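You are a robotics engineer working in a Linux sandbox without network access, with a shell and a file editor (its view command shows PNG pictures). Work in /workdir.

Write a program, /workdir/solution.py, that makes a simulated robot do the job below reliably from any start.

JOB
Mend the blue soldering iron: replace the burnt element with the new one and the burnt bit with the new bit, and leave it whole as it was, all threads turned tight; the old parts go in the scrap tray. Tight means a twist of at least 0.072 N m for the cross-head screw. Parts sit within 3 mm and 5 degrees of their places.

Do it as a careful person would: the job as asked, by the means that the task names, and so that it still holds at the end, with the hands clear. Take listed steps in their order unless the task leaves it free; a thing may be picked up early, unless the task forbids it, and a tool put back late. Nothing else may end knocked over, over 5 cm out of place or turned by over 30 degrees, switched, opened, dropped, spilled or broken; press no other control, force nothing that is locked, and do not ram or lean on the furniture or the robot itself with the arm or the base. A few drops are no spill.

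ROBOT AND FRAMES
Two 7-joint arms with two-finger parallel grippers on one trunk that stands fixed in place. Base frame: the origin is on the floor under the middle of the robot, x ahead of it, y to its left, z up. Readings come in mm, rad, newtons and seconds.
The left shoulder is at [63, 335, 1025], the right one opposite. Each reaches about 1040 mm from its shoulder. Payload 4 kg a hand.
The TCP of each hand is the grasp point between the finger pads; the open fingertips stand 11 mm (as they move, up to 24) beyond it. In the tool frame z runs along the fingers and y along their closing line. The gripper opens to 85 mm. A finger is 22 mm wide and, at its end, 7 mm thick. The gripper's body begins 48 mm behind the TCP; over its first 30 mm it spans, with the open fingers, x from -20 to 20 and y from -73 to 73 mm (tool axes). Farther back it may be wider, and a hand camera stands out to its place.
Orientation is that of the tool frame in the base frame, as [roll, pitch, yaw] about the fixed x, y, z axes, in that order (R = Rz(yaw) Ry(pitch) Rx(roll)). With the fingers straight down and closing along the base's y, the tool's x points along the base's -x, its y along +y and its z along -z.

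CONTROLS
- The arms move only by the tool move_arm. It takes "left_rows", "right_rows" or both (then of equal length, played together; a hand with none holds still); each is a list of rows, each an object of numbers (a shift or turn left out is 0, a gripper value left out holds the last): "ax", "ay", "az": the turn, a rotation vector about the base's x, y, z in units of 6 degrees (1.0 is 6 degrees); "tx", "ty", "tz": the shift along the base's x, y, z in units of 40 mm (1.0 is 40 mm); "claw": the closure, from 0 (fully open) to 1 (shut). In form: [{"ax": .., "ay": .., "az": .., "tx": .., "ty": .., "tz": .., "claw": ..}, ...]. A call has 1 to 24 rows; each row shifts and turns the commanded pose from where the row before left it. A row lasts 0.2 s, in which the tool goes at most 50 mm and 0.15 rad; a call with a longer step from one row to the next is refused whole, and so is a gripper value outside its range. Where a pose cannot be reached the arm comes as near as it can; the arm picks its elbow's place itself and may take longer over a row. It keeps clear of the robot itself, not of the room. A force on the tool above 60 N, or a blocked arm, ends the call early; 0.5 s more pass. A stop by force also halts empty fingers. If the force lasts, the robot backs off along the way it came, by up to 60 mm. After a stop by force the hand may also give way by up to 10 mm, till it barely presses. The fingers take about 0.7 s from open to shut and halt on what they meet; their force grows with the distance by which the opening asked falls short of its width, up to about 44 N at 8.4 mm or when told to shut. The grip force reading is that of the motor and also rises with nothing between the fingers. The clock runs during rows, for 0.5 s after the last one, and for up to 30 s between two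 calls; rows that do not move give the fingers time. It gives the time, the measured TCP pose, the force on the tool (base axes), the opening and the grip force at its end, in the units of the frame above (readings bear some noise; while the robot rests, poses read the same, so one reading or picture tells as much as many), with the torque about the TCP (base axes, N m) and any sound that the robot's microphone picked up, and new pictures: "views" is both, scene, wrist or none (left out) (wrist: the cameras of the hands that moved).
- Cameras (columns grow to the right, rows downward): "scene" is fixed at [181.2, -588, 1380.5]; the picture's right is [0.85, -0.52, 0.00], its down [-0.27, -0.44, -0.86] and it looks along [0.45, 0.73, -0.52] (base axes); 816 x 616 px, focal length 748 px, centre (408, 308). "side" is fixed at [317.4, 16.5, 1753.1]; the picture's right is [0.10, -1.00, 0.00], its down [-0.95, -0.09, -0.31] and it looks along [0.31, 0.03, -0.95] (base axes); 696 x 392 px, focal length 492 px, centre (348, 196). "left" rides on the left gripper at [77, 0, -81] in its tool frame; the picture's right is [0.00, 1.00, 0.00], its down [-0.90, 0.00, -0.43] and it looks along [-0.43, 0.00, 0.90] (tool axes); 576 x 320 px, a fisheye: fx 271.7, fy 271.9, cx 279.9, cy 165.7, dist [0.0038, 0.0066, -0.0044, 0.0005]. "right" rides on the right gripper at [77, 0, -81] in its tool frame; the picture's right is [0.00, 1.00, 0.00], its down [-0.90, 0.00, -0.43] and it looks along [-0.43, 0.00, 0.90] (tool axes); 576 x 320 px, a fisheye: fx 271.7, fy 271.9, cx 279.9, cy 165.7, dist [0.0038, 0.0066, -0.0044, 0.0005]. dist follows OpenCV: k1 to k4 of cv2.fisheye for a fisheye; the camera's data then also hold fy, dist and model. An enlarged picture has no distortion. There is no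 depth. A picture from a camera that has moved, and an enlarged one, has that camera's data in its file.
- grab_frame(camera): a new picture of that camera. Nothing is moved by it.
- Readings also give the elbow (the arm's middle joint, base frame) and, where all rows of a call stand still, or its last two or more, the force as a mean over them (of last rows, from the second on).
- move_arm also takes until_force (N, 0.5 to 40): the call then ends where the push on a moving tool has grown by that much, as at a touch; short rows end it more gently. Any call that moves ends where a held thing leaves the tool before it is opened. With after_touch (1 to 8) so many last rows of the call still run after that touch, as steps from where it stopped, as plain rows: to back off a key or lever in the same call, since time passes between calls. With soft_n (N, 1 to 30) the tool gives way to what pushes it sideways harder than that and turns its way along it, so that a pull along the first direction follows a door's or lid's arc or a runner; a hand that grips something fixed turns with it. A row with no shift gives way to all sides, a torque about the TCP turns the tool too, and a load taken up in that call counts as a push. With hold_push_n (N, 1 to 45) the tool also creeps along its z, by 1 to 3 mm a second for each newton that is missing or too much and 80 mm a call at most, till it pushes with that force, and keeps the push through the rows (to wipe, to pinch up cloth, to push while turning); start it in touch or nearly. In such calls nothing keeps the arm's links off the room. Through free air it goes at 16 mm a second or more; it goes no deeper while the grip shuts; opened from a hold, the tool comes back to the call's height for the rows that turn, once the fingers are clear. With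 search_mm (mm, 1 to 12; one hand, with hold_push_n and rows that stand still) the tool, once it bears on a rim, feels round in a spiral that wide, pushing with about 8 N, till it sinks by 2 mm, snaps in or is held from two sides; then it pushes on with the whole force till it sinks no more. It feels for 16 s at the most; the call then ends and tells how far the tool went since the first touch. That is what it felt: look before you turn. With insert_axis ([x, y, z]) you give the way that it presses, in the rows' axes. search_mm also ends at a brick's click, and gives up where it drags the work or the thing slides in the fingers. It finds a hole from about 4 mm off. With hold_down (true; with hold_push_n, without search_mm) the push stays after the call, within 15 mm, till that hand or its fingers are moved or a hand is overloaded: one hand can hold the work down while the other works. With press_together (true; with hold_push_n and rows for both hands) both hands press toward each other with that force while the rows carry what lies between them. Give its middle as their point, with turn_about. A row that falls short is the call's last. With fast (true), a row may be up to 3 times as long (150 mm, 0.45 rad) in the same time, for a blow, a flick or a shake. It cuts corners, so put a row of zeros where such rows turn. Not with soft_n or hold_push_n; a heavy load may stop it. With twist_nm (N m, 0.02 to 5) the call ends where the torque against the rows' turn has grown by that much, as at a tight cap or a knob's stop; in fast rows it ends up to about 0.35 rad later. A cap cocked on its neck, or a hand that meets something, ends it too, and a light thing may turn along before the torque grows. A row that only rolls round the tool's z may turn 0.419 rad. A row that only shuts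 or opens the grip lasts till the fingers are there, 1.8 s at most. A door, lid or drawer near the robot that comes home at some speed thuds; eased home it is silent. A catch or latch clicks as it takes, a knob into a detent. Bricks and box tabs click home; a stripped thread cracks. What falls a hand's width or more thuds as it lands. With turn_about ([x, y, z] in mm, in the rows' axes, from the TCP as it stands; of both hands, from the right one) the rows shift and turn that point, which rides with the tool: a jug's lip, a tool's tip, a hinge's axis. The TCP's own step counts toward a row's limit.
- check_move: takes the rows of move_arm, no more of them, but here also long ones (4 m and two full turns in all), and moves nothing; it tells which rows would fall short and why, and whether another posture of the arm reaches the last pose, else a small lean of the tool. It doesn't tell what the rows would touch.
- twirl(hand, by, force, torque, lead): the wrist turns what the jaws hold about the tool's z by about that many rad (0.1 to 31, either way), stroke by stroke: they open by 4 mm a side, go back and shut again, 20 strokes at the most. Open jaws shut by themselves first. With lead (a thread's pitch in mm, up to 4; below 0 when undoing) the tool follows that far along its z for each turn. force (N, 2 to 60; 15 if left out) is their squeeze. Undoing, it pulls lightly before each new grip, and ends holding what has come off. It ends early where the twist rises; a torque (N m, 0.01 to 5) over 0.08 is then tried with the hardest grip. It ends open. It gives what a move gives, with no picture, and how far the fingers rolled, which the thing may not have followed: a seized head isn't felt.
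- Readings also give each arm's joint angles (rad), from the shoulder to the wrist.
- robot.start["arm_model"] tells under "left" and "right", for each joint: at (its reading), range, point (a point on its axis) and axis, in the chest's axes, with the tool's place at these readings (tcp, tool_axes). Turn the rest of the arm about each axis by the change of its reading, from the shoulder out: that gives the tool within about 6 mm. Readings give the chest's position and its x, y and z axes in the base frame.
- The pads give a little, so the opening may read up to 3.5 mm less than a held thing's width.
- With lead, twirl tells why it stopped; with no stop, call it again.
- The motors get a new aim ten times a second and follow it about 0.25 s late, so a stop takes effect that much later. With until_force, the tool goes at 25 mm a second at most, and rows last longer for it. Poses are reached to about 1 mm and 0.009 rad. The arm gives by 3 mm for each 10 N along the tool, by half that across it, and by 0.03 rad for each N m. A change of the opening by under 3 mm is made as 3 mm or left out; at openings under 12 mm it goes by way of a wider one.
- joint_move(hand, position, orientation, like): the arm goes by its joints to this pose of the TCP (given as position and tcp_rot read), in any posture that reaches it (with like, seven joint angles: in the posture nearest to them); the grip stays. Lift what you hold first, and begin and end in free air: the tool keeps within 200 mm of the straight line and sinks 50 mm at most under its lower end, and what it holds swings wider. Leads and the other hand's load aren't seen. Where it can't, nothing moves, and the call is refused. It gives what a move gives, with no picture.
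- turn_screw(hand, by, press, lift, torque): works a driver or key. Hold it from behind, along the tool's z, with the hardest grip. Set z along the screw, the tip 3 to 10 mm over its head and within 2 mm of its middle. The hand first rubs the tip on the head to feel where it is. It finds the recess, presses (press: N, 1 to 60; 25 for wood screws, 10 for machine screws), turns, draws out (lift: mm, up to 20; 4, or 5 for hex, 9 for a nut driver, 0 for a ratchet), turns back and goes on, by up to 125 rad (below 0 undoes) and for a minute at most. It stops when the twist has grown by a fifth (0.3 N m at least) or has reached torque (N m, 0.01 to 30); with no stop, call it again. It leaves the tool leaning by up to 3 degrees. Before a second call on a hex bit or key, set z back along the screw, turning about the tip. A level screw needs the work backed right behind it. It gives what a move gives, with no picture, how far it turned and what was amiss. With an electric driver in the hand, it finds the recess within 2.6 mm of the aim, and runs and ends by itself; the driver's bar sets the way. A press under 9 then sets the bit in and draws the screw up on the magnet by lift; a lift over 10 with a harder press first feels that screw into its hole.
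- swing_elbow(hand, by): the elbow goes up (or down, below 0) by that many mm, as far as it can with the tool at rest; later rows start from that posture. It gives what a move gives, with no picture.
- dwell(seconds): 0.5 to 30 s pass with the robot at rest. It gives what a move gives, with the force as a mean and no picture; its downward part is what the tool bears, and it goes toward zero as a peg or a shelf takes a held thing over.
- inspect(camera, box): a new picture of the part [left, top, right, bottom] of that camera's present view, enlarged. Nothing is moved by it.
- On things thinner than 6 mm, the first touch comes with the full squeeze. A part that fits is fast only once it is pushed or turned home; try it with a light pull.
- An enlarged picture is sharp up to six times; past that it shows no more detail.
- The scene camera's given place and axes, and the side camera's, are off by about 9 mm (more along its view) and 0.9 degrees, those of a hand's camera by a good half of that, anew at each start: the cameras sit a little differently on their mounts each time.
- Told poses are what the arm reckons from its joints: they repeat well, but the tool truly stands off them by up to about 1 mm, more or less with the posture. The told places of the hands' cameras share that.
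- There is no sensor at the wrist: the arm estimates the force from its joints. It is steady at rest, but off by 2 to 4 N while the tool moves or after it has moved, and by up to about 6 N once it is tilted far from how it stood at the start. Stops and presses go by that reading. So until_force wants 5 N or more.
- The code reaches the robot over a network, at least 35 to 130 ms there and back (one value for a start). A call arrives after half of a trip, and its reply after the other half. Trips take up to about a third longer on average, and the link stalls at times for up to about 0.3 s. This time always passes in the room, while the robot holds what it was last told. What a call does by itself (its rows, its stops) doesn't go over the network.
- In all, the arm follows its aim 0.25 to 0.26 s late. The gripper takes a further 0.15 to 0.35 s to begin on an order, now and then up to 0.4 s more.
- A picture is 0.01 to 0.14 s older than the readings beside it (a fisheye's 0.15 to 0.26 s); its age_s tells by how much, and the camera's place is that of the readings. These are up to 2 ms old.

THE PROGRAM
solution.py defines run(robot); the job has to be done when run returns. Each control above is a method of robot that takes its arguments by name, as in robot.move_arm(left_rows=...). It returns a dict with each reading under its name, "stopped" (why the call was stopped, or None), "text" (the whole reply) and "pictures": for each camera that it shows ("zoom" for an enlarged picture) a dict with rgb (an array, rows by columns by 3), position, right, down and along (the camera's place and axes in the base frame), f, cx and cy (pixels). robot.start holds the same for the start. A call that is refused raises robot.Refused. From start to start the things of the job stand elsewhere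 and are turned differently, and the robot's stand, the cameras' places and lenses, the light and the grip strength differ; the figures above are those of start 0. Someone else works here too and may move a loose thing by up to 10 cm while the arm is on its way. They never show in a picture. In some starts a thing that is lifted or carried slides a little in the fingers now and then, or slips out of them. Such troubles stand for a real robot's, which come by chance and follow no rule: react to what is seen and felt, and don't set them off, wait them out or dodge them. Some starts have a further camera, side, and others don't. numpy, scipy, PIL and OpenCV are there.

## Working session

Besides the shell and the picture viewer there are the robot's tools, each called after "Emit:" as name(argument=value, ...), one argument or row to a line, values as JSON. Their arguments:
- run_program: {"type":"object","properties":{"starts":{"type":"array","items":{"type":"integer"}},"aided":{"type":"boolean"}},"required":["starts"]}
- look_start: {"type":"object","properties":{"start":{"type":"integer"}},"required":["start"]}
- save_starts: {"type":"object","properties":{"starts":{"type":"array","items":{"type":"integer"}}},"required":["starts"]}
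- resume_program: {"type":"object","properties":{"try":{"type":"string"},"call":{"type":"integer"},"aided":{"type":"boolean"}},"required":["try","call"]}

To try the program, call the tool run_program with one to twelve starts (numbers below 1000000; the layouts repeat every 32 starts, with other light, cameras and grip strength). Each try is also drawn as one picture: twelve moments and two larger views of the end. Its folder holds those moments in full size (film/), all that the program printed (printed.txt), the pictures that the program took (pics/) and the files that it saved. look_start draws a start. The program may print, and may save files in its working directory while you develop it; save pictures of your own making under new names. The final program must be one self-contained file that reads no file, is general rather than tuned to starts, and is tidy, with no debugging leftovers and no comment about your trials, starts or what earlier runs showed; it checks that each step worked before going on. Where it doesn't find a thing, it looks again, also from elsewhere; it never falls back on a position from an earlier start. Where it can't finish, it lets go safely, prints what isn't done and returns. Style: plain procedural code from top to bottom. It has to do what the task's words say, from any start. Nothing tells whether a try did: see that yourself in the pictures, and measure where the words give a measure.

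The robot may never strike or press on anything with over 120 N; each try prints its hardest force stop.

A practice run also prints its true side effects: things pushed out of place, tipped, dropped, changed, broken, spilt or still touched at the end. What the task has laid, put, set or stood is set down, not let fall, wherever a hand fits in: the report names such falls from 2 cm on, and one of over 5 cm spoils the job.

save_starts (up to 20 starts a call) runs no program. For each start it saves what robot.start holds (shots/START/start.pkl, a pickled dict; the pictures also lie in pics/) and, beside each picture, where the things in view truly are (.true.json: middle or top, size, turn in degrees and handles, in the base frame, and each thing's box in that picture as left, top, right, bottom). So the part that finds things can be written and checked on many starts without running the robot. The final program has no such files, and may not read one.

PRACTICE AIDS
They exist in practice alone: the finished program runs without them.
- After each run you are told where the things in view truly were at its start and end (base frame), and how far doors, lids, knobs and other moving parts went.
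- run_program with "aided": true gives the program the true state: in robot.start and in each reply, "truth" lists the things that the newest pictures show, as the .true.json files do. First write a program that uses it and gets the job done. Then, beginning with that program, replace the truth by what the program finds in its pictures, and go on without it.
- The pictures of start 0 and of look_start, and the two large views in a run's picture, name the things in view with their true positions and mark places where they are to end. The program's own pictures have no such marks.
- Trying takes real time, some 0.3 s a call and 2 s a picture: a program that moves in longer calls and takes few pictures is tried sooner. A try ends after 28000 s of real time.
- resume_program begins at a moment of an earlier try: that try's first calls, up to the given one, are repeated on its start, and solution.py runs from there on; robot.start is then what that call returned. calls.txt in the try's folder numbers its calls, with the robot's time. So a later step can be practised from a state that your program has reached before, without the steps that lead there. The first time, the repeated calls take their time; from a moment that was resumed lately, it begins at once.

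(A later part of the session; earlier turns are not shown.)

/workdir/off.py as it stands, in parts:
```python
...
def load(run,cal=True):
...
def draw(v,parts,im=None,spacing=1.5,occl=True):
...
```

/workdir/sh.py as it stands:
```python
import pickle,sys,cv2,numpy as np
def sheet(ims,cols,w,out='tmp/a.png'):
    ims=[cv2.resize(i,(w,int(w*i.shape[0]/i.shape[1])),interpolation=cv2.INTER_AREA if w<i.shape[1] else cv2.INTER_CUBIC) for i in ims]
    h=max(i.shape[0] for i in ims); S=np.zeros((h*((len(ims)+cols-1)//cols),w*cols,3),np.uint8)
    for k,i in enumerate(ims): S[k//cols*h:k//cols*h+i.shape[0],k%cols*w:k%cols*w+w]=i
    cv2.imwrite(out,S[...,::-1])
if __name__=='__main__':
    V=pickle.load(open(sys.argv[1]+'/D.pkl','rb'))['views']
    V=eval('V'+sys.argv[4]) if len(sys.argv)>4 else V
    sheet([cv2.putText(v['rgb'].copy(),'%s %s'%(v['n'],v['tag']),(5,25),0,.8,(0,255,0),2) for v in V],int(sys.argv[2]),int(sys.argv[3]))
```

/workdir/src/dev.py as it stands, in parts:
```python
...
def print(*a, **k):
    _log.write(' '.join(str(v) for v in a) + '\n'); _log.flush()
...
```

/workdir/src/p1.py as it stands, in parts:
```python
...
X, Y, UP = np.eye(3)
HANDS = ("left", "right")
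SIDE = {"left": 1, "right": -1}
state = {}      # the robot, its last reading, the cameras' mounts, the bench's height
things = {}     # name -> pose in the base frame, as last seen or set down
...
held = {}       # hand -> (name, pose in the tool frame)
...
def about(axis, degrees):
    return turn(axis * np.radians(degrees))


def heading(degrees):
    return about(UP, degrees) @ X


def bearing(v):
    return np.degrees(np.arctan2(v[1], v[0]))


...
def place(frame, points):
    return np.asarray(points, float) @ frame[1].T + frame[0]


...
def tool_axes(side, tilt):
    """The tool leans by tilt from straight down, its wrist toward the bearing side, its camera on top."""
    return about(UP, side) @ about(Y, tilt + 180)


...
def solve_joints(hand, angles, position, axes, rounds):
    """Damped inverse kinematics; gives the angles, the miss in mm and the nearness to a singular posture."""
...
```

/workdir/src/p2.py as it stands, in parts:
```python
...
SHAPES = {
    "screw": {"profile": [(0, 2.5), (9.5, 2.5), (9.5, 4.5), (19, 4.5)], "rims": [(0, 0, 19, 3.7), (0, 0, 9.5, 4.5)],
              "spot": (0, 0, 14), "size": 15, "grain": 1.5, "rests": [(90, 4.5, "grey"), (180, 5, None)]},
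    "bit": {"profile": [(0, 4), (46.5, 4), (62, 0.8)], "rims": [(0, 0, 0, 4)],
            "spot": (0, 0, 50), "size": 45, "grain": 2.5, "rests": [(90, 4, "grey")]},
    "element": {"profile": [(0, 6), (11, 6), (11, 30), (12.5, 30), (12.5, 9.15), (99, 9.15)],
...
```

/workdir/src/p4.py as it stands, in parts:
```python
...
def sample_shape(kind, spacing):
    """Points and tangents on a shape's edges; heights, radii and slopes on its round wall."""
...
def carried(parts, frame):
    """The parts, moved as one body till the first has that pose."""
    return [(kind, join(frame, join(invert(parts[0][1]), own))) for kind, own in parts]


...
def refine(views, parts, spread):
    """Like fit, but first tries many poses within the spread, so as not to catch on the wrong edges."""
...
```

```bash
cd /workdir && for i in 0 1 2 3; do echo "=== $i"; tail -n +8 runs/022_start$i/log.txt | grep -v '^    \S\|^  File\|~~~' | cut -c1-200; done
```

```text
=== 0
=== step 1 scrapping the burnt bit call 33 t 76.7 real 138
>take (old bit,(<[ 692.1 -173.6  758.3] z[-0.95  0.32  0.  ]>,<[ 633.3 -153.8  758.3] z[ 0.95 -0.32 -0.  ]>)) c 33 t 76.7
 choose_grip  -> (right,(75,39,(0,0,18))) 
 fit#0 v [36] ['iron', 'element'] q 0.61 d [-2.81  1.83 -3.27] [ 0.    0.   -0.43]
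 fit#1 v [36] ['bit'] q 0.75 d [0.1  0.24 1.83] [-0.16  0.4  -0.  ]
 grip_and_lift  -> True w 8.0 F [ 1.2 -0.4  0.9]
take  -> right 
>deliver  c 42 t 121.0
 fit#2 v [47] ['tray'] q 0.93 d [-0.41 -1.04 -0.72] [-0.    0.    0.17]
 search tray (<[ 657.1 -194.4  735.9] z[-0. -0.  1.]>,0.97)
 fit#3 v [48] ['pivot', 'bit'] q 0.48 d [-1.42  0.52  2.  ] [-0.31 -1.41  0.04]
   STOP 50 move_arm stopped in row 11 (right hand): the force on the tool changed by as much as was asked; the commanded pose now 
deliver  -> <[ 692.7 -172.6  757.5] z[-0.95  0.32 -0.  ]> 
fit#4 v [53] ['tray', 'bit'] q 0.71 d [-0.78  0.01 -0.37] [ 0.   -0.   -0.11]
search tray (<[ 654.6 -191.5  739.2] z[ 0. -0.  1.]>,0.71)
fit#5 v [53] ['bit'] q 0.35 d [-0.21  0.14  2.29] [-0.08 -2.05 -0.  ]
=== step 2 undoing the screws call 54 t 146.2 real 202
>take (driver) c 54 t 146.2
 choose_grip  -> (right,(90,86,(0,0,13))) 
 fit#6 v [57] ['driver'] q 0.58 d [-0.1  -0.29  1.45] [ 0.12 -0.04  4.62]
 search driver (<[ 526.7 -226.3  758.2] z[-0.29  0.95 -0.05]>,0.58)
 grip_and_lift  -> True w 27.2 F [-0.9  0.3  1.9]
take  -> right 
>pass_driver (right) c 63 t 159.1
 fit#7 v [66] ['pivot', 'driver'] q 0.68 d [ 1.22 -0.05  0.8 ] [-0.17  1.03  0.29]
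 fit#8 v [69] ['driver'] q 0.69 d [-1.62  1.31 -1.74] [-0.21  1.37 -0.  ]
>drive (first screw,1) c 74 t 187.0
 fit#9 v [82] ['iron', 'element'] q 0.80 d [ 3.   -1.88  3.  ] [-0.   -0.    0.73]
 fit#10 v [84] ['iron', 'element'] q 0.82 d [0.12 0.13 0.49] [-0.    0.   -0.09]
 fit#11 v [85] ['iron', 'element'] q 0.80 d [-2.52 -0.2   0.06] [0.   0.   0.08]
  fit#12 v [86] ['pivot', 'driver'] q 0.19 d [-2.21  0.    0.64] [-0.    0.21  0.  ]
  fit#13 v [86] ['pivot', 'driver'] q 0.29 d [-4.16 -0.02  0.69] [-0.01  1.19 -0.  ]
Traceback (most recent call last):
<run_path>.Failed: the driver's tip is not seen

=== 1
=== step 1 scrapping the burnt bit call 33 t 72.7 real 140
>take (old bit,(<[ 553.2 -260.7  759.1] z[ 1.   -0.01 -0.  ]>,<[ 615.2 -261.1  759.1] z[-1.    0.01  0.  ]>)) c 33 t 72.7
 choose_grip  -> (right,(75,39,(0,0,18))) 
 fit#0 v [36] ['iron', 'element'] q 0.71 d [-0.41  0.12 -0.73] [-0.    0.    0.15]
 fit#1 v [36] ['bit'] q 0.73 d [-0.02  0.21  0.46] [ 0.31  0.17 -0.  ]
 grip_and_lift  -> True w 7.9 F [-3.1  2.   1.5]
take  -> right 
>deliver  c 41 t 115.2
 fit#2 v [46] ['tray'] q 0.95 d [ 0.12  0.55 -1.22] [-0.    0.    0.07]
 search tray (<[ 585.2 -230.9  736.2] z[0. 0. 1.]>,0.95)
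 fit#3 v [47] ['pivot', 'bit'] q 0.53 d [0.04 0.18 0.85] [-0.09 -0.97 -0.13]
   STOP 49 move_arm stopped in row 10 (right hand): the force on the tool changed by as much as was asked; the commanded pose now 
deliver  -> <[ 615.4 -260.5  757.9] z[-1.    0.01  0.  ]> 
fit#4 v [52] ['tray', 'bit'] q 0.87 d [ 2.02 -0.64 -3.19] [-0.    0.    0.02]
search tray (<[ 586.6 -231.   736.7] z[0. 0. 1.]>,0.87)
fit#5 v [52] ['bit'] q 0.67 d [0.26 0.01 1.07] [-0.32  0.02 -0.  ]
=== step 2 undoing the screws call 53 t 140.2 real 204
>take (driver) c 53 t 140.2
 choose_grip  -> (right,(90,86,(0,0,13))) 
 fit#6 v [56] ['driver'] q 0.68 d [-0.71 -0.59  1.4 ] [-0.31 -0.18 -3.28]
 search driver (<[ 470.1 -259.2  758.3] z[-0.01  1.   -0.04]>,0.67)
 grip_and_lift  -> True w 27.1 F [-1.1 -0.8 -1.4]
take  -> right 
>pass_driver (right) c 63 t 153.8
 fit#7 v [66] ['pivot', 'driver'] q 0.57 d [0.07 0.01 2.91] [-0.13 -1.06  0.36]
 fit#8 v [69] ['driver'] q 0.75 d [-1.24 -0.11 -1.38] [-0.39  0.63  0.  ]
>drive (first screw,1) c 73 t 179.8
 fit#9 v [81] ['iron', 'element'] q 0.87 d [ 0.92  0.04 -1.27] [ 0.   -0.   -0.04]
 fit#10 v [83] ['iron', 'element'] q 0.84 d [-0.04  0.5  -0.2 ] [ 0.   -0.   -0.18]
 fit#11 v [84] ['iron', 'element'] q 0.79 d [-0.71 -1.27  2.52] [0.   0.   0.21]
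  fit#12 v [85] ['pivot', 'driver'] q 0.29 d [2.21 0.05 6.59] [-0.02 -2.05  0.  ]
  fit#13 v [85] ['pivot', 'driver'] q 0.29 d [ 2.92 -0.03  6.65] [ 0.02 -2.34 -0.  ]
Traceback (most recent call last):
<run_path>.Failed: the driver's tip is not seen

=== 2
=== step 1 scrapping the burnt bit call 33 t 74.2 real 136
>take (old bit,(<[ 655.3 -408.   759.7] z[ 0.98 -0.21  0.  ]>,<[ 715.9 -421.3  759.7] z[-0.98  0.21 -0.  ]>)) c 33 t 74.2
 choose_grip  -> (right,(75,39,(0,0,18))) 
 fit#0 v [36] ['iron', 'element'] q 0.68 d [ 0.02  0.61 -0.69] [-0.    0.    0.18]
 fit#1 v [36] ['bit'] q 0.78 d [ 0.13  0.2  -0.03] [ 0.59 -0.05  0.  ]
 grip_and_lift  -> True w 8.0 F [-1.3  0.  -1.8]
take  -> right 
>deliver  c 41 t 117.2
 fit#2 v [46] ['tray'] q 0.96 d [ 2.   -1.34 -5.12] [-0.    0.   -0.05]
 search tray (<[ 693.7 -387.1  736.6] z[0. 0. 1.]>,0.96)
 fit#3 v [47] ['pivot', 'bit'] q 0.53 d [-0.01 -0.04 -0.55] [0.21 0.77 0.37]
   STOP 49 move_arm stopped in row 9 (right hand): the force on the tool changed by as much as was asked; the commanded pose now l
deliver  -> <[ 717.5 -423.1  754.6] z[-0.98  0.22 -0.  ]> 
fit#4 v [52] ['tray', 'bit'] q 0.78 d [1.24 2.18 0.39] [-0.    0.    0.06]
search tray (<[ 694.  -386.6  740. ] z[-0.  0.  1.]>,0.75)
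fit#5 v [52] ['bit'] q 0.66 d [-0.53  0.02  0.88] [-0.57 -0.33 -0.  ]
=== step 2 undoing the screws call 53 t 142.4 real 199
>take (driver) c 53 t 142.4
 choose_grip  -> (right,(90,86,(0,0,13))) 
 fit#6 v [56] ['driver'] q 0.62 d [-0.78 -0.08  0.42] [-0.22 -0.45 -1.33]
 search driver (<[ 531.4 -314.5  758.3] z[-0.16  0.99 -0.04]>,0.61)
 grip_and_lift  -> True w 27.2 F [-0.5  0.6 -0.7]
take  -> right 
>pass_driver (right) c 62 t 154.3
 fit#7 v [65] ['pivot', 'driver'] q 0.66 d [-0.05 -0.08  0.99] [-0.01 -0.15  0.4 ]
 fit#8 v [68] ['driver'] q 0.71 d [ 0.37  0.51 -1.36] [-0.19  0.33  0.  ]
>drive (first screw,1) c 72 t 179.5
 route left 54 cost 2.7 [ 587.07   29.47 1146.65] [ 0.52  0.74  0.01  0.45 -0.01  1.85  2.46]
 fit#9 v [81] ['iron', 'element'] q 0.79 d [0.59 0.03 0.44] [ 0.   -0.   -0.17]
 fit#10 v [83] ['iron', 'element'] q 0.82 d [-0.38 -1.1  -0.84] [-0.    0.    0.47]
 fit#11 v [84] ['iron', 'element'] q 0.75 d [-0.25  0.94  0.22] [ 0.   0.  -0.1]
  fit#12 v [85] ['pivot', 'driver'] q 0.28 d [-0.08  0.02  1.98] [ 0.01 -0.05 -0.  ]
  fit#13 v [85] ['pivot', 'driver'] q 0.30 d [ 0.97 -0.04  1.92] [ 0.02 -0.53 -0.  ]
  fit#14 v [85] ['screw'] q 0.56 d [ 0.02 -0.07 -0.11] [0. 0. 0.]
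 watch  -> -0.11 tip [ -0.94  -1.12 162.58] grip [1.62 0.12 1.6 ]
  fit#15 v [88] ['pivot', 'driver'] q 0.45 d [-0.01  0.07  0.01] [-0.46  0.   -0.  ]
  fit#16 v [88] ['screw'] q 0.51 d [ 0.07 -0.1   0.1 ] [ 0. -0. -0.]
 watch  -> -0.01 tip [ -0.94   0.12 162.59] grip [1.61 0.08 1.61]
  fit#17 v [90] ['pivot', 'driver'] q 0.48 d [-1.85 -0.01  0.6 ] [-0.01  0.58  0.  ]
  fit#18 v [90] ['screw'] q 0.53 d [0.   0.01 0.  ] [ 0. -0.  0.]
 watch  -> -0.00 tip [ -1.31   0.13 163.2 ] grip [-0.38  0.06  2.2 ]
 stroke  -> (0,2.80) t 226.0 q7 2.29 TRUE [603.0, 20.0, 882.0] [873.0, 892.0] tilt 0 yaw 106.0
  fit#19 v [98] ['pivot', 'driver'] q 0.51 d [0.3  0.01 0.16] [ 0.   -0.12 -0.  ]
  fit#20 v [98] ['screw'] q 0.62 d [0.12 0.19 0.22] [ 0. -0.  0.]
 watch  -> 0.21 tip [ -1.31   0.14 163.35] grip [-0.05  0.07  2.36]
 stroke  -> (0,2.46) t 240.9 q7 2.283 TRUE [603.0, 20.0, 883.0] [873.0, 892.0] tilt 0 yaw 15.0
  fit#21 v [105] ['pivot', 'driver'] q 0.49 d [-0.13 -0.01 -0.22] [ 0.   -0.02 -0.  ]
  fit#22 v [105] ['screw'] q 0.59 d [0.1  0.11 0.72] [ 0. -0.  0.]
 watch  -> 0.93 tip [ -1.49   0.12 163.14] grip [-0.18  0.06  2.14]
 stroke  -> (0,2.49) t 256.0 q7 2.288 TRUE [603.0, 20.0, 884.0] [874.0, 893.0] tilt 0 yaw -77.0
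  fit#23 v [112] ['pivot', 'driver'] q 0.49 d [ 0.25  0.   -0.06] [-0.   -0.08 -0.  ]
  fit#24 v [112] ['screw'] q 0.60 d [0.02 0.11 0.66] [ 0. -0. -0.]
 watch  -> 1.60 tip [ -1.46   0.12 163.07] grip [0.09 0.06 2.08]
 stroke  -> (0,2.80) t 272.6 q7 2.304 TRUE [603.0, 20.0, 884.0] [875.0, 894.0] tilt 0 yaw -166.0
  fit#25 v [121] ['pivot', 'driver'] q 0.47 d [-0.06 -0.01 -0.07] [ 0.02 -0.27  0.  ]
  fit#26 v [121] ['screw'] q 0.61 d [ 0.02 -0.03  0.64] [ 0.  0. -0.]
 watch  -> 2.23 tip [ -2.22   0.07 162.99] grip [0.09 0.05 2.01]
 stroke  -> (0,2.79) t 287.5 q7 2.283 TRUE [603.0, 20.0, 885.0] [875.0, 894.0] tilt 0 yaw 105.0
  fit#27 v [128] ['pivot', 'driver'] q 0.48 d [ 0.03 -0.03 -0.03] [ 0.01 -0.19 -0.  ]
  fit#28 v [128] ['screw'] q 0.65 d [0.07 0.03 0.55] [0. 0. 0.]
 watch  -> 2.78 tip [ -2.68   0.02 162.95] grip [0.16 0.03 1.98]
 stroke  -> (0,2.66) t 303.4 q7 2.285 TRUE [603.0, 20.0, 885.0] [876.0, 895.0] tilt 0 yaw 13.0
  fit#29 v [136] ['pivot', 'driver'] q 0.50 d [ 0.1  -0.02 -0.06] [ 0.   -0.05  0.  ]
  fit#30 v [136] ['screw'] q 0.73 d [0.09 0.17 0.55] [ 0. -0.  0.]
 watch  -> 3.33 tip [ -2.71  -0.   162.89] grip [0.28 0.01 1.92]
 stroke  -> (0,2.44) t 319.1 q7 2.293 TRUE [603.0, 20.0, 886.0] [876.0, 895.0] tilt 0 yaw -77.0
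  fit#31 v [144] ['pivot', 'driver'] q 0.51 d [-0.39  0.01  0.17] [-0.   -0.12  0.  ]
  fit#32 v [144] ['screw'] q 0.66 d [0.05 0.13 0.64] [ 0.  0. -0.]
 watch  -> 3.97 tip [ -3.41   0.02 163.05] grip [-0.08  0.03  2.08]
 stroke  -> (0,2.99) t 334.9 q7 2.276 TRUE [603.0, 20.0, 887.0] [877.0, 896.0] tilt 0 yaw -167.0
  fit#33 v [152] ['pivot', 'driver'] q 0.51 d [ 0.24  0.01 -0.23] [ 0.01 -0.27 -0.  ]
  fit#34 v [152] ['screw'] q 0.66 d [-0.    0.38  0.47] [0. 0. 0.]
 watch  -> 4.44 tip [ -3.86   0.01 162.81] grip [0.22 0.04 1.86]
 stroke  -> (0,2.89) t 350.7 q7 2.288 TRUE [603.0, 20.0, 887.0] [877.0, 896.0] tilt 0 yaw 99.0
  fit#35 v [160] ['pivot', 'driver'] q 0.48 d [-0.07  0.01  0.02] [ 0.01 -0.03  0.  ]
  fit#36 v [160] ['screw'] q 0.67 d [0.18 0.02 0.11] [0. 0. 0.]
 watch  -> 4.55 tip [ -4.01   0.   162.82] grip [0.16 0.06 1.87]
 stroke  -> (0,3.04) t 365.7 q7 2.304 TRUE [603.0, 20.0, 887.0] [877.0, 896.0] tilt 0 yaw 16.0
  fit#37 v [167] ['pivot', 'driver'] q 0.53 d [-0.21 -0.01  0.03] [-0.    0.05  0.  ]
  fit#38 v [167] ['screw'] q 0.63 d [ 0.01 -0.    0.63] [-0.  0.  0.]
 watch  -> 5.18 tip [ -4.08  -0.01 162.86] grip [-0.06  0.04  1.91]
drive  -> True 
>drive (second screw,1) c 168 t 367.7
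 route left 42 cost 565.2 [ 615.27   -0.87 1148.22] [ 0.6   0.99 -0.53  0.09  0.65  1.98  2.99]
Traceback (most recent call last):
<run_path>.Failed: the left hand finds no way to get there

=== 3
=== step 1 scrapping the burnt bit call 33 t 76.3 real 135
>take (old bit,(<[ 707.1 -350.1  751.7] z[ 0.99  0.16 -0.  ]>,<[ 768.3 -339.9  751.7] z[-0.99 -0.16  0.  ]>)) c 33 t 76.3
 choose_grip  -> (right,(62,41,(0,0,18))) 
 fit#0 v [36] ['iron', 'element'] q 0.66 d [-0.57  0.26 -3.33] [ 0.   -0.   -0.04]
 fit#1 v [36] ['bit'] q 0.75 d [ 0.07 -0.06 -0.29] [-0.75 -0.18  0.  ]
 grip_and_lift  -> True w 8.0 F [-1.7  0.5  1.5]
take  -> right 
>deliver  c 42 t 119.9
 fit#2 v [46] ['tray'] q 0.97 d [-0.81 -1.27  3.7 ] [-0.    0.   -0.01]
 search tray (<[ 732.2 -316.8  737.4] z[0. 0. 1.]>,0.97)
 fit#3 v [47] ['pivot', 'bit'] q 0.57 d [ 1.75  0.13 -1.79] [-0.27  1.85 -0.04]
   STOP 49 move_arm stopped in row 8 (right hand): the force on the tool changed by as much as was asked; the commanded pose now l
deliver  -> <[ 767.7 -341.3  755.4] z[-0.99 -0.16  0.  ]> 
fit#4 v [52] ['tray', 'bit'] q 0.72 d [ 1.46 -0.17  0.52] [-0.    0.    0.06]
search tray (<[ 733.7 -316.7  737.9] z[0. 0. 1.]>,0.72)
fit#5 v [52] ['bit'] q 0.42 d [-1.66 -0.05 -0.53] [-0.38 -2.07  0.  ]
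=== step 2 undoing the screws call 54 t 145.7 real 200
>take (driver) c 54 t 145.7
 choose_grip  -> (right,(90,86,(0,0,13))) 
 fit#6 v [58] ['driver'] q 0.62 d [0.45 0.94 0.7 ] [-0.08 -0.77 -3.95]
 search driver (<[ 496.5 -218.8  757.8] z[ 0.43  0.9  -0.03]>,0.61)
 grip_and_lift  -> True w 27.2 F [-0.9 -0.6 -0.8]
take  -> right 
>pass_driver (right) c 64 t 160.0
 fit#7 v [67] ['pivot', 'driver'] q 0.59 d [-0.23 -0.04  3.49] [-0.35 -2.38  0.07]
 fit#8 v [70] ['driver'] q 0.66 d [ 0.26  0.48 -2.22] [-0.45 -0.72  0.  ]
>drive (first screw,1) c 75 t 184.0
 route left 54 cost 207.4 [ 636.92   77.22 1144.27] [ 0.39  0.92 -0.44  0.09  0.42  1.98  2.53]
Traceback (most recent call last):
<run_path>.Failed: the left hand finds no way to get there
```

```bash
cd /workdir && cat > vf.py <<'E'
# usage: vf.py run cols width fitnumbers...   draws fits
exec(open('/workdir/off.py').read())
run=sys.argv[1]; V,D=load(run,False); F=pickle.load(open(f'runs/{run}/F.pkl','rb')); N={v['n']:v for v in V}
ims=[]
for k in sys.argv[4:]:
    ns,tools,parts,spread,(fr,q),th,he=F[int(k)]
    v=dict(N[ns[0]]); v['tool']=tools[0]
    im=draw(v,[p for p in carried(parts,fr) if p[0]!='pivot'],spacing=3)
    ims.append(cv2.putText(im,'#%s q%.2f'%(k,q),(5,25),0,.8,(0,255,0),2))
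sheet(ims,int(sys.argv[2]),int(sys.argv[3]),os.environ.get('OUT','tmp/a.png'))
E
OUT=tmp/a1.png python vf.py 022_start0 3 500 11 12 13; OUT=tmp/a2.png python vf.py 022_start1 3 500 11 12 13; OUT=tmp/a3.png python vf.py 022_start2 3 500 13 19 37
python -c "
import cv2,numpy as np
cv2.imwrite('tmp/a.png',np.vstack([cv2.imread('tmp/a%d.png'%k) for k in (1,2,3)]))"
python - <<'E'
import json,glob
for s in range(32):
    T={}
    for f in glob.glob(f'/workdir/shots/{s}/pics/*.true.json'):
        d=json.load(open(f)); d=d if isinstance(d,list) else d.get('things',d)
        for t in d: T[t['name']]=t
    print(s,T.get('burnt element',{}).get('centre'),end='; ')
E
```

```text
0 [625.0, 120.0, 918.0]; 1 [575.0, 120.0, 918.0]; 2 [625.0, 20.0, 918.0]; 3 [675.0, 70.0, 918.0]; 4 [675.0, 70.0, 918.0]; 5 [625.0, -30.0, 918.0]; 6 [675.0, 120.0, 918.0]; 7 [625.0, 70.0, 918.0]; 8 [675.0, 70.0, 918.0]; 9 [575.0, 70.0, 918.0]; 10 [625.0, 20.0, 918.0]; 11 [575.0, 20.0, 918.0]; 12 [625.0, 70.0, 918.0]; 13 [575.0, 120.0, 918.0]; 14 [575.0, 120.0, 918.0]; 15 [625.0, 20.0, 918.0]; 16 [575.0, 120.0, 918.0]; 17 [575.0, -30.0, 918.0]; 18 [575.0, 20.0, 918.0]; 19 [575.0, 20.0, 918.0]; 20 [625.0, -30.0, 918.0]; 21 [625.0, -30.0, 918.0]; 22 [575.0, 120.0, 918.0]; 23 [625.0, 70.0, 918.0]; 24 [675.0, 120.0, 918.0]; 25 [625.0, -30.0, 918.0]; 26 [575.0, -30.0, 918.0]; 27 [625.0, 170.0, 918.0]; 28 [625.0, 20.0, 918.0]; 29 [575.0, 70.0, 918.0]; 30 [625.0, 70.0, 918.0]; 31 [575.0, 70.0, 918.0]; 
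```

View /workdir/tmp/a.png

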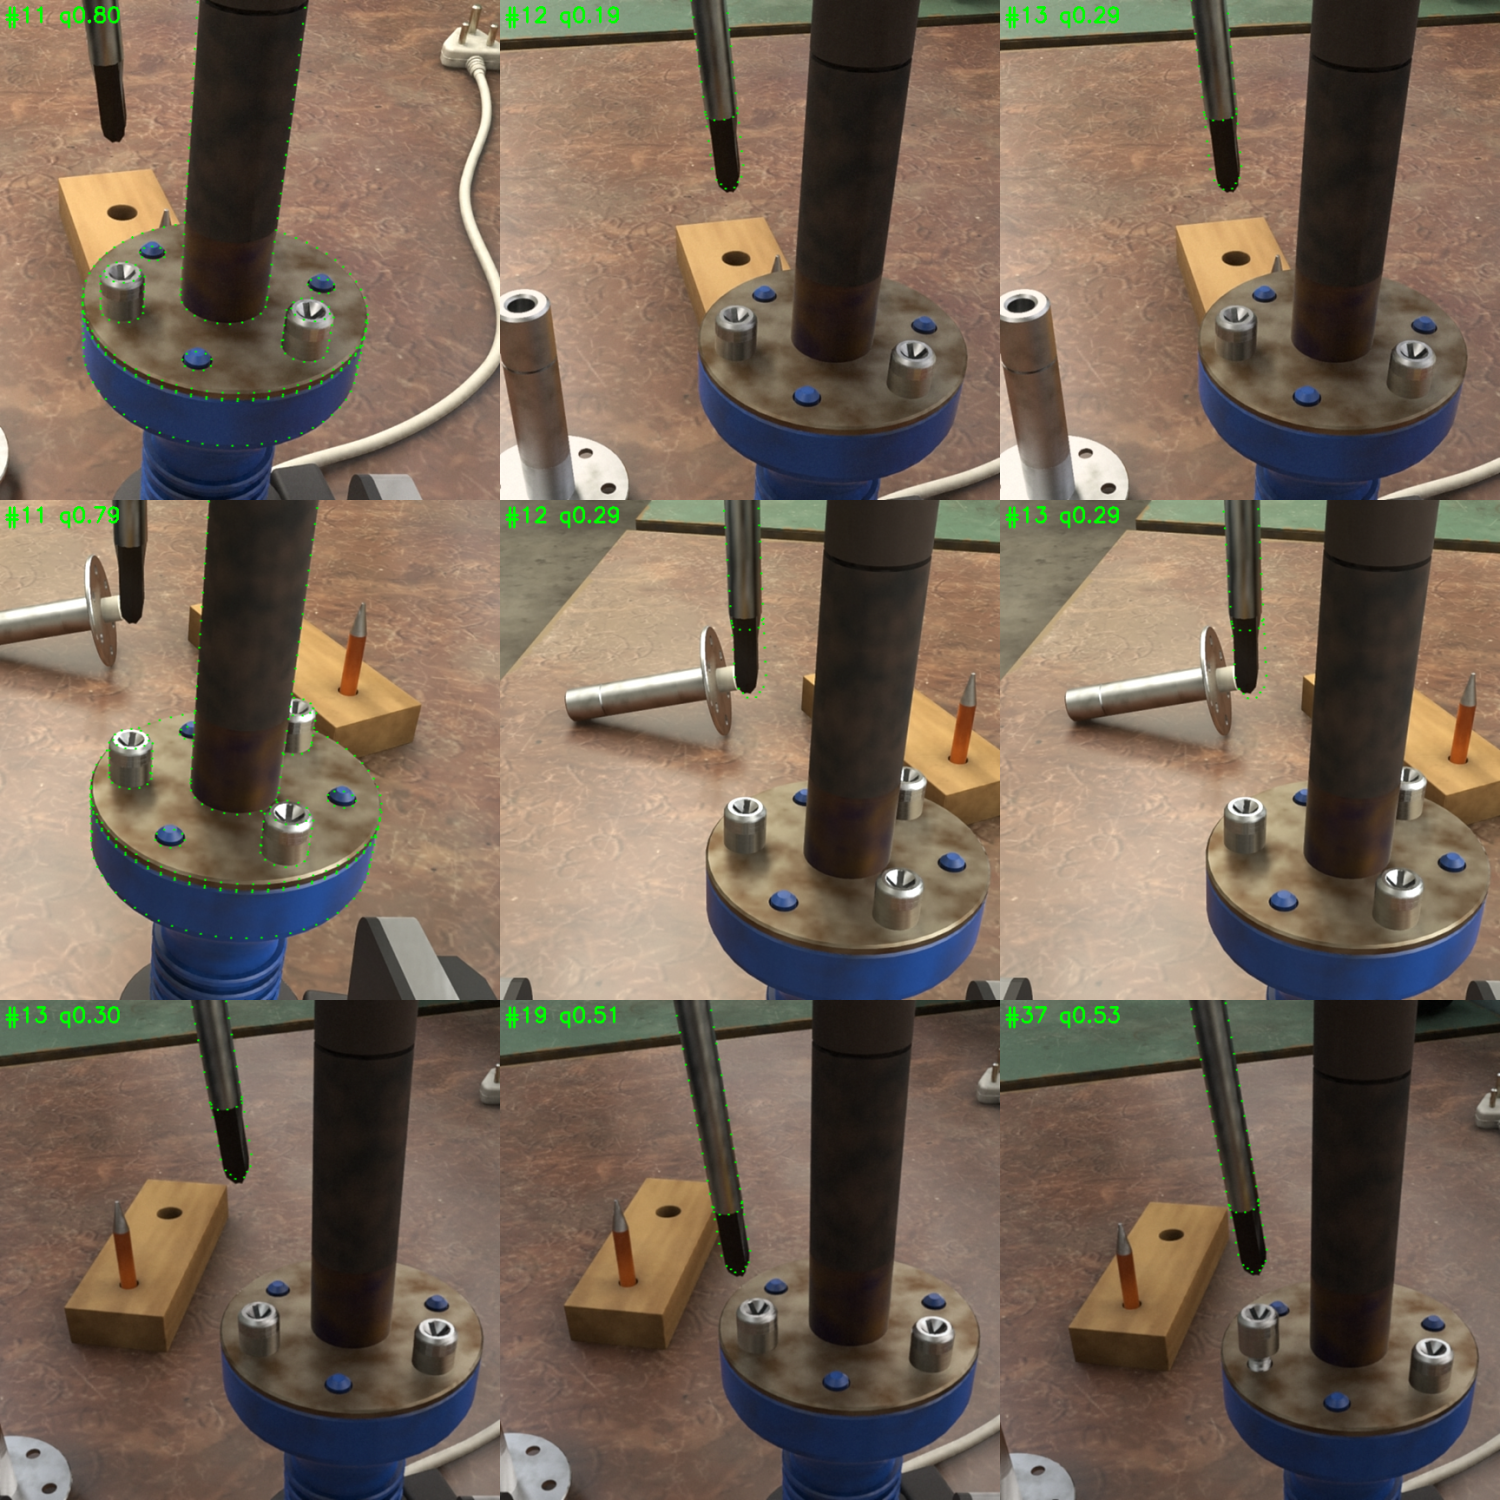

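```bash
cd /workdir && cat > t_reach.py <<'E'
exec(open('/workdir/off.py').read())
V,D=load('022_start2',False)
m=state['arms']['left']; print(np.array(m['point']),m['tcp'],np.array(m['range']))
state['now']['right_joint angles']=[-0.3,0.3,0,1.5,0,1.3,0]
for iron in ((675,70),(625,-30),(625,20),(675,120),(575,-30)):
  for b in (180,300,60):
    head=np.r_[iron,896]+22*heading(b); out=[]
    for hand in HANDS:
      inward=bearing(np.array([63,335*SIDE[hand],0])-head); o=[]
      for lean in (0,3,6,9):
        best=-99
        for up in range(-40,101,5):
            A=about(heading(inward+90),lean)@tool_axes(180,0)
            q,miss,ease=solve_joints(hand,np.array([[0.5*SIDE[hand],.7,0,.8,0,1.6,0]]),head+up*UP-A@(0,0,161),A,40)
            if miss[0]<0.5 and q[0,3]>0.25: best=up
        o.append(best)
      out.append(o)
    print(iron,b,out)
E
python t_reach.py
```

```text
[[  60.   330.  -128.4]
 [  62.9  334.5    0. ]
 [  93.1  322.6  208. ]
 [ 116.   300.2  416. ]
 [ 277.   170.2  441.7]
 [ 360.6  106.5  454.7]
 [ 360.7  106.2  287.2]] [360.9, 106.1, 145.2] [[-3.05  3.05]
 [-2.2   2.2 ]
 [-3.05  3.05]
 [ 0.03  2.53]
 [-3.05  3.05]
 [-2.04  2.04]
 [-3.05  3.05]]
(675, 70) 180 [[-10, 35, 75, 100], [-99, -99, -99, 10]]
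(675, 70) 300 [[-99, -35, 15, 60], [-99, -99, -99, -25]]
(675, 70) 60 [[-99, -5, 40, 80], [-99, -99, -99, -99]]
(625, -30) 180 [[-15, 30, 70, 100], [40, 75, 100, 100]]
(625, -30) 300 [[-99, -99, 10, 55], [5, 45, 85, 100]]
(625, -30) 60 [[-99, 0, 45, 85], [-30, 15, 60, 95]]
(625, 20) 180 [[30, 70, 100, 100], [-5, 40, 75, 100]]
(625, 20) 300 [[-40, 10, 50, 90], [-99, 5, 50, 90]]
(625, 20) 60 [[-5, 40, 80, 100], [-99, -30, 15, 60]]
(675, 120) 180 [[25, 65, 100, 100], [-99, -99, -99, -99]]
(675, 120) 300 [[-99, 5, 45, 85], [-99, -99, -99, -99]]
(675, 120) 60 [[-20, 25, 65, 100], [-99, -99, -99, -99]]
(575, -30) 180 [[50, 85, 100, 100], [85, 100, 100, 100]]
(575, -30) 300 [[-10, 35, 75, 100], [70, 100, 100, 100]]
(575, -30) 60 [[30, 70, 100, 100], [45, 80, 100, 100]]
```

```bash
cd /workdir && cat > t_tip.py <<'E'
exec(open('/workdir/off.py').read())
base=SHAPES['driver']['profile'][:-3]
for rs,rt,zt,ze in ((3,3,200.5,204),(3,2.4,200.5,204),(3,2.2,200.5,204),(3,2.6,200.5,204),(2.8,2.3,200.5,204),(3,2.3,202,204.5),(3,2.3,201,205)):
  SHAPES['driver']['profile']=base+[(104,rs),(188.5,rs),(188.5,rt),(zt,rt),(ze,0.5)]; sample_shape.cache_clear(); o=[]
  for run,ks in (('022_start0',[12]),('022_start1',[12]),('022_start2',[12,15,19,27,37])):
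    V,D=load(run,False); F=pickle.load(open(f'runs/{run}/F.pkl','rb')); N={v['n']:v for v in V}; held.clear()
    for k in ks:
        ns,tools,parts,spread,(fr,q),th,he=F[k]; v=dict(N[ns[0]]); v['tool']=tools[0]; things.update(th)
        f,q=refine([v],parts,spread); tip=place(carried(parts,f)[1][1],(0,0,204))-place(parts[1][1],(0,0,204))
        o.append('%.2f %s'%(q,np.round(tip@parts[0][1][1],1)))
  print(rs,rt,zt,ze,*o)
E
python t_tip.py; python - <<'E'
import pickle,cv2,numpy as np
V=pickle.load(open('/workdir/runs/022_start2/D.pkl','rb'))['views']; N={v['n']:v for v in V}
cv2.imwrite('/workdir/tmp/a.png',np.hstack([cv2.resize(N[n]['rgb'][200:440,200:340],None,fx=3,fy=3,interpolation=cv2.INTER_CUBIC) for n in (88,98,167)])[...,::-1])
E
```

```text
3 3 200.5 204 0.31 [-2.3 -0.   2.3] 0.25 [-2.2 -0.   4.4] 0.26 [-0.1 -0.   2. ] 0.46 [0.  1.2 0. ] 0.53 [-0.  -0.   0.2] 0.55 [-0.4 -0.  -0. ] 0.55 [-0.1 -0.   0.1]
3 2.4 200.5 204 0.37 [-1.8  0.   2.3] 0.38 [-2.1  0.   4.4] 0.42 [-0.1  0.   3. ] 0.57 [-0.   1.2  0. ] 0.57 [-0.1 -0.   0.1] 0.56 [-0.4  0.   1.3] 0.57 [ 0.1 -0.1  1.1]
3 2.2 200.5 204 0.27 [-1.9  0.   2.7] 0.42 [-1.8  0.   5.8] 0.39 [-0.   0.   3.2] 0.44 [0.  1.2 0. ] 0.52 [ 0.  -0.   1.5] 0.51 [-0.4 -0.   1.3] 0.52 [-0.1  0.   1.5]
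3 2.6 200.5 204 0.34 [-1.9  0.   0.7] 0.32 [-2.3  0.   4.4] 0.44 [-0.  -0.   2.7] 0.58 [0.  1.2 0. ] 0.61 [-0.1  0.1  0.2] 0.60 [-0.5  0.   0.8] 0.63 [-0.  -0.   0.7]
2.8 2.3 200.5 204 0.40 [-1.6 -0.   1.9] 0.38 [-1.8 -0.1  5.7] 0.32 [0.1 0.  3.2] 0.43 [-0.   1.4  0. ] 0.41 [ 0.2 -0.   1.5] 0.45 [-0.2  0.   1.4] 0.43 [0.2 0.1 1.5]
3 2.3 202 204.5 0.30 [-1.8  0.   2.5] 0.38 [-2.1 -0.   4.4] 0.32 [-0.2 -0.   3.7] 0.50 [-0.   1.1  0. ] 0.52 [-0.  -0.   0.1] 0.44 [-0.6  0.   2.4] 0.44 [-0.1  0.   2.8]
3 2.3 201 205 0.41 [-1.7 -0.1  0.6] 0.43 [-2.1  0.1  4.4] 0.38 [-0.2  0.   2. ] 0.54 [-0.   1.2  0. ] 0.51 [-0.  -0.   0.2] 0.53 [-0.5  0.  -0. ] 0.54 [ 0. -0.  0.]
```

View /workdir/tmp/a.png

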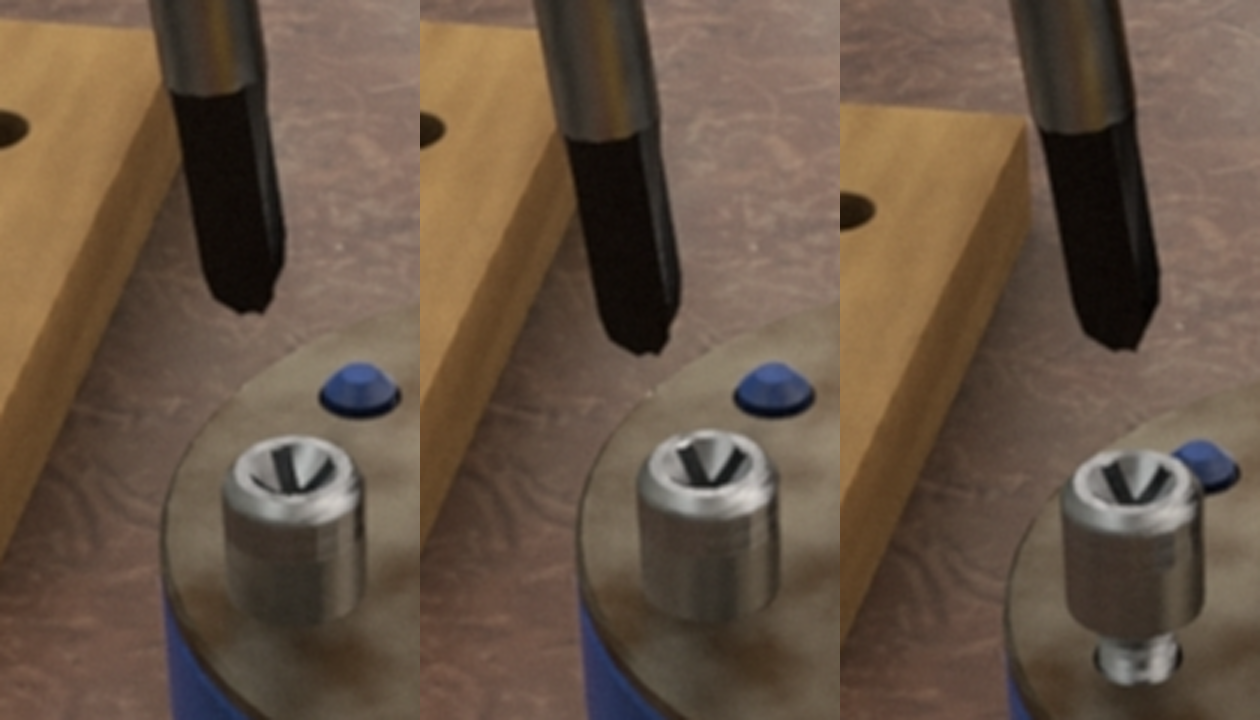

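```bash
cd /workdir && cat > t_tip.py <<'E'
exec(open('/workdir/off.py').read())
base=SHAPES['driver']['profile'][:-3]; rims=SHAPES['driver']['rims'][:-1]
C=[]
for run,ks in (('022_start0',[12]),('022_start1',[12]),('022_start2',[12,15,19,27,37])):
    V,D=load(run,False); F=pickle.load(open(f'runs/{run}/F.pkl','rb')); N={v['n']:v for v in V}
    for k in ks:
        ns,tools,parts,spread,(fr,q),th,he=F[k]; v=dict(N[ns[0]]); v['tool']=tools[0]; C.append((v,parts,spread,th,dict(state)))
for zr,rt,zt,re in ((188.5,2.55,200.5,.9),(187.5,2.55,200.5,.9),(186.5,2.55,200.5,.9),(187,2.55,200,.9),(187,2.55,201,.9),(187,2.55,200.5,.6),(187,2.55,200.5,1.2)):
  SHAPES['driver']['profile']=base+[(104,3),(zr,3),(zr,rt),(zt,rt),(204,re)]; SHAPES['driver']['rims']=rims+[(0,0,zr,3),(0,0,204,re)]; sample_shape.cache_clear(); o=[]
  for v,parts,spread,th,st in C:
        things.clear(); things.update(th); state.update(st)
        f,q=refine([v],parts,spread); tip=place(carried(parts,f)[1][1],(0,0,204))-place(parts[1][1],(0,0,204))
        o.append('%.2f %s'%(q,np.round(tip@parts[0][1][1],1)[::2]))
  print(zr,rt,zt,re,*o)
E
python t_tip.py
```

```text
188.5 2.55 200.5 0.9 0.40 [-1.8  0.6] 0.39 [-2.2  4.4] 0.44 [-0.2  2.1] 0.63 [0. 0.] 0.65 [-0.1  0.3] 0.67 [-0.4  0.1] 0.65 [-0.   0.1]
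187.5 2.55 200.5 0.9 0.35 [-2.   1.7] 0.38 [-2.3  5.4] 0.42 [-0.2  2.9] 0.56 [ 0. -0.] 0.67 [-0.   1.1] 0.65 [-0.4  0.9] 0.62 [0.  0.9]
186.5 2.55 200.5 0.9 0.38 [-1.7  2.6] 0.36 [-1.5  4.4] 0.41 [-0.2  2.1] 0.56 [-0. -0.] 0.63 [-0.   2.1] 0.61 [-0.5  1.9] 0.59 [-0.1  2. ]
187 2.55 200 0.9 0.35 [-2.   2.2] 0.37 [-2.2  5.9] 0.41 [-0.2  3.4] 0.58 [-0.  0.] 0.63 [-0.   1.6] 0.63 [-0.4  1.4] 0.63 [-0.   1.5]
187 2.55 201 0.9 0.33 [-2.   2.1] 0.38 [-2.3  5.9] 0.40 [-0.2  3.4] 0.58 [-0.  0.] 0.62 [-0.1  1.6] 0.63 [-0.5  0.1] 0.62 [0.  0.2]
187 2.55 200.5 0.6 0.35 [-2.   2.1] 0.36 [-2.3  5.9] 0.42 [-0.2  3.5] 0.54 [ 0. -0.] 0.63 [-0.1  1.6] 0.62 [-0.5  1.4] 0.60 [-0.1  1.5]
187 2.55 200.5 1.2 0.40 [-1.7  0.4] 0.38 [-2.1  4.4] 0.39 [-0.3  3.4] 0.57 [-0.  0.] 0.61 [-0.   0.2] 0.62 [-0.5 -0. ] 0.60 [-0.1  1.5]
```

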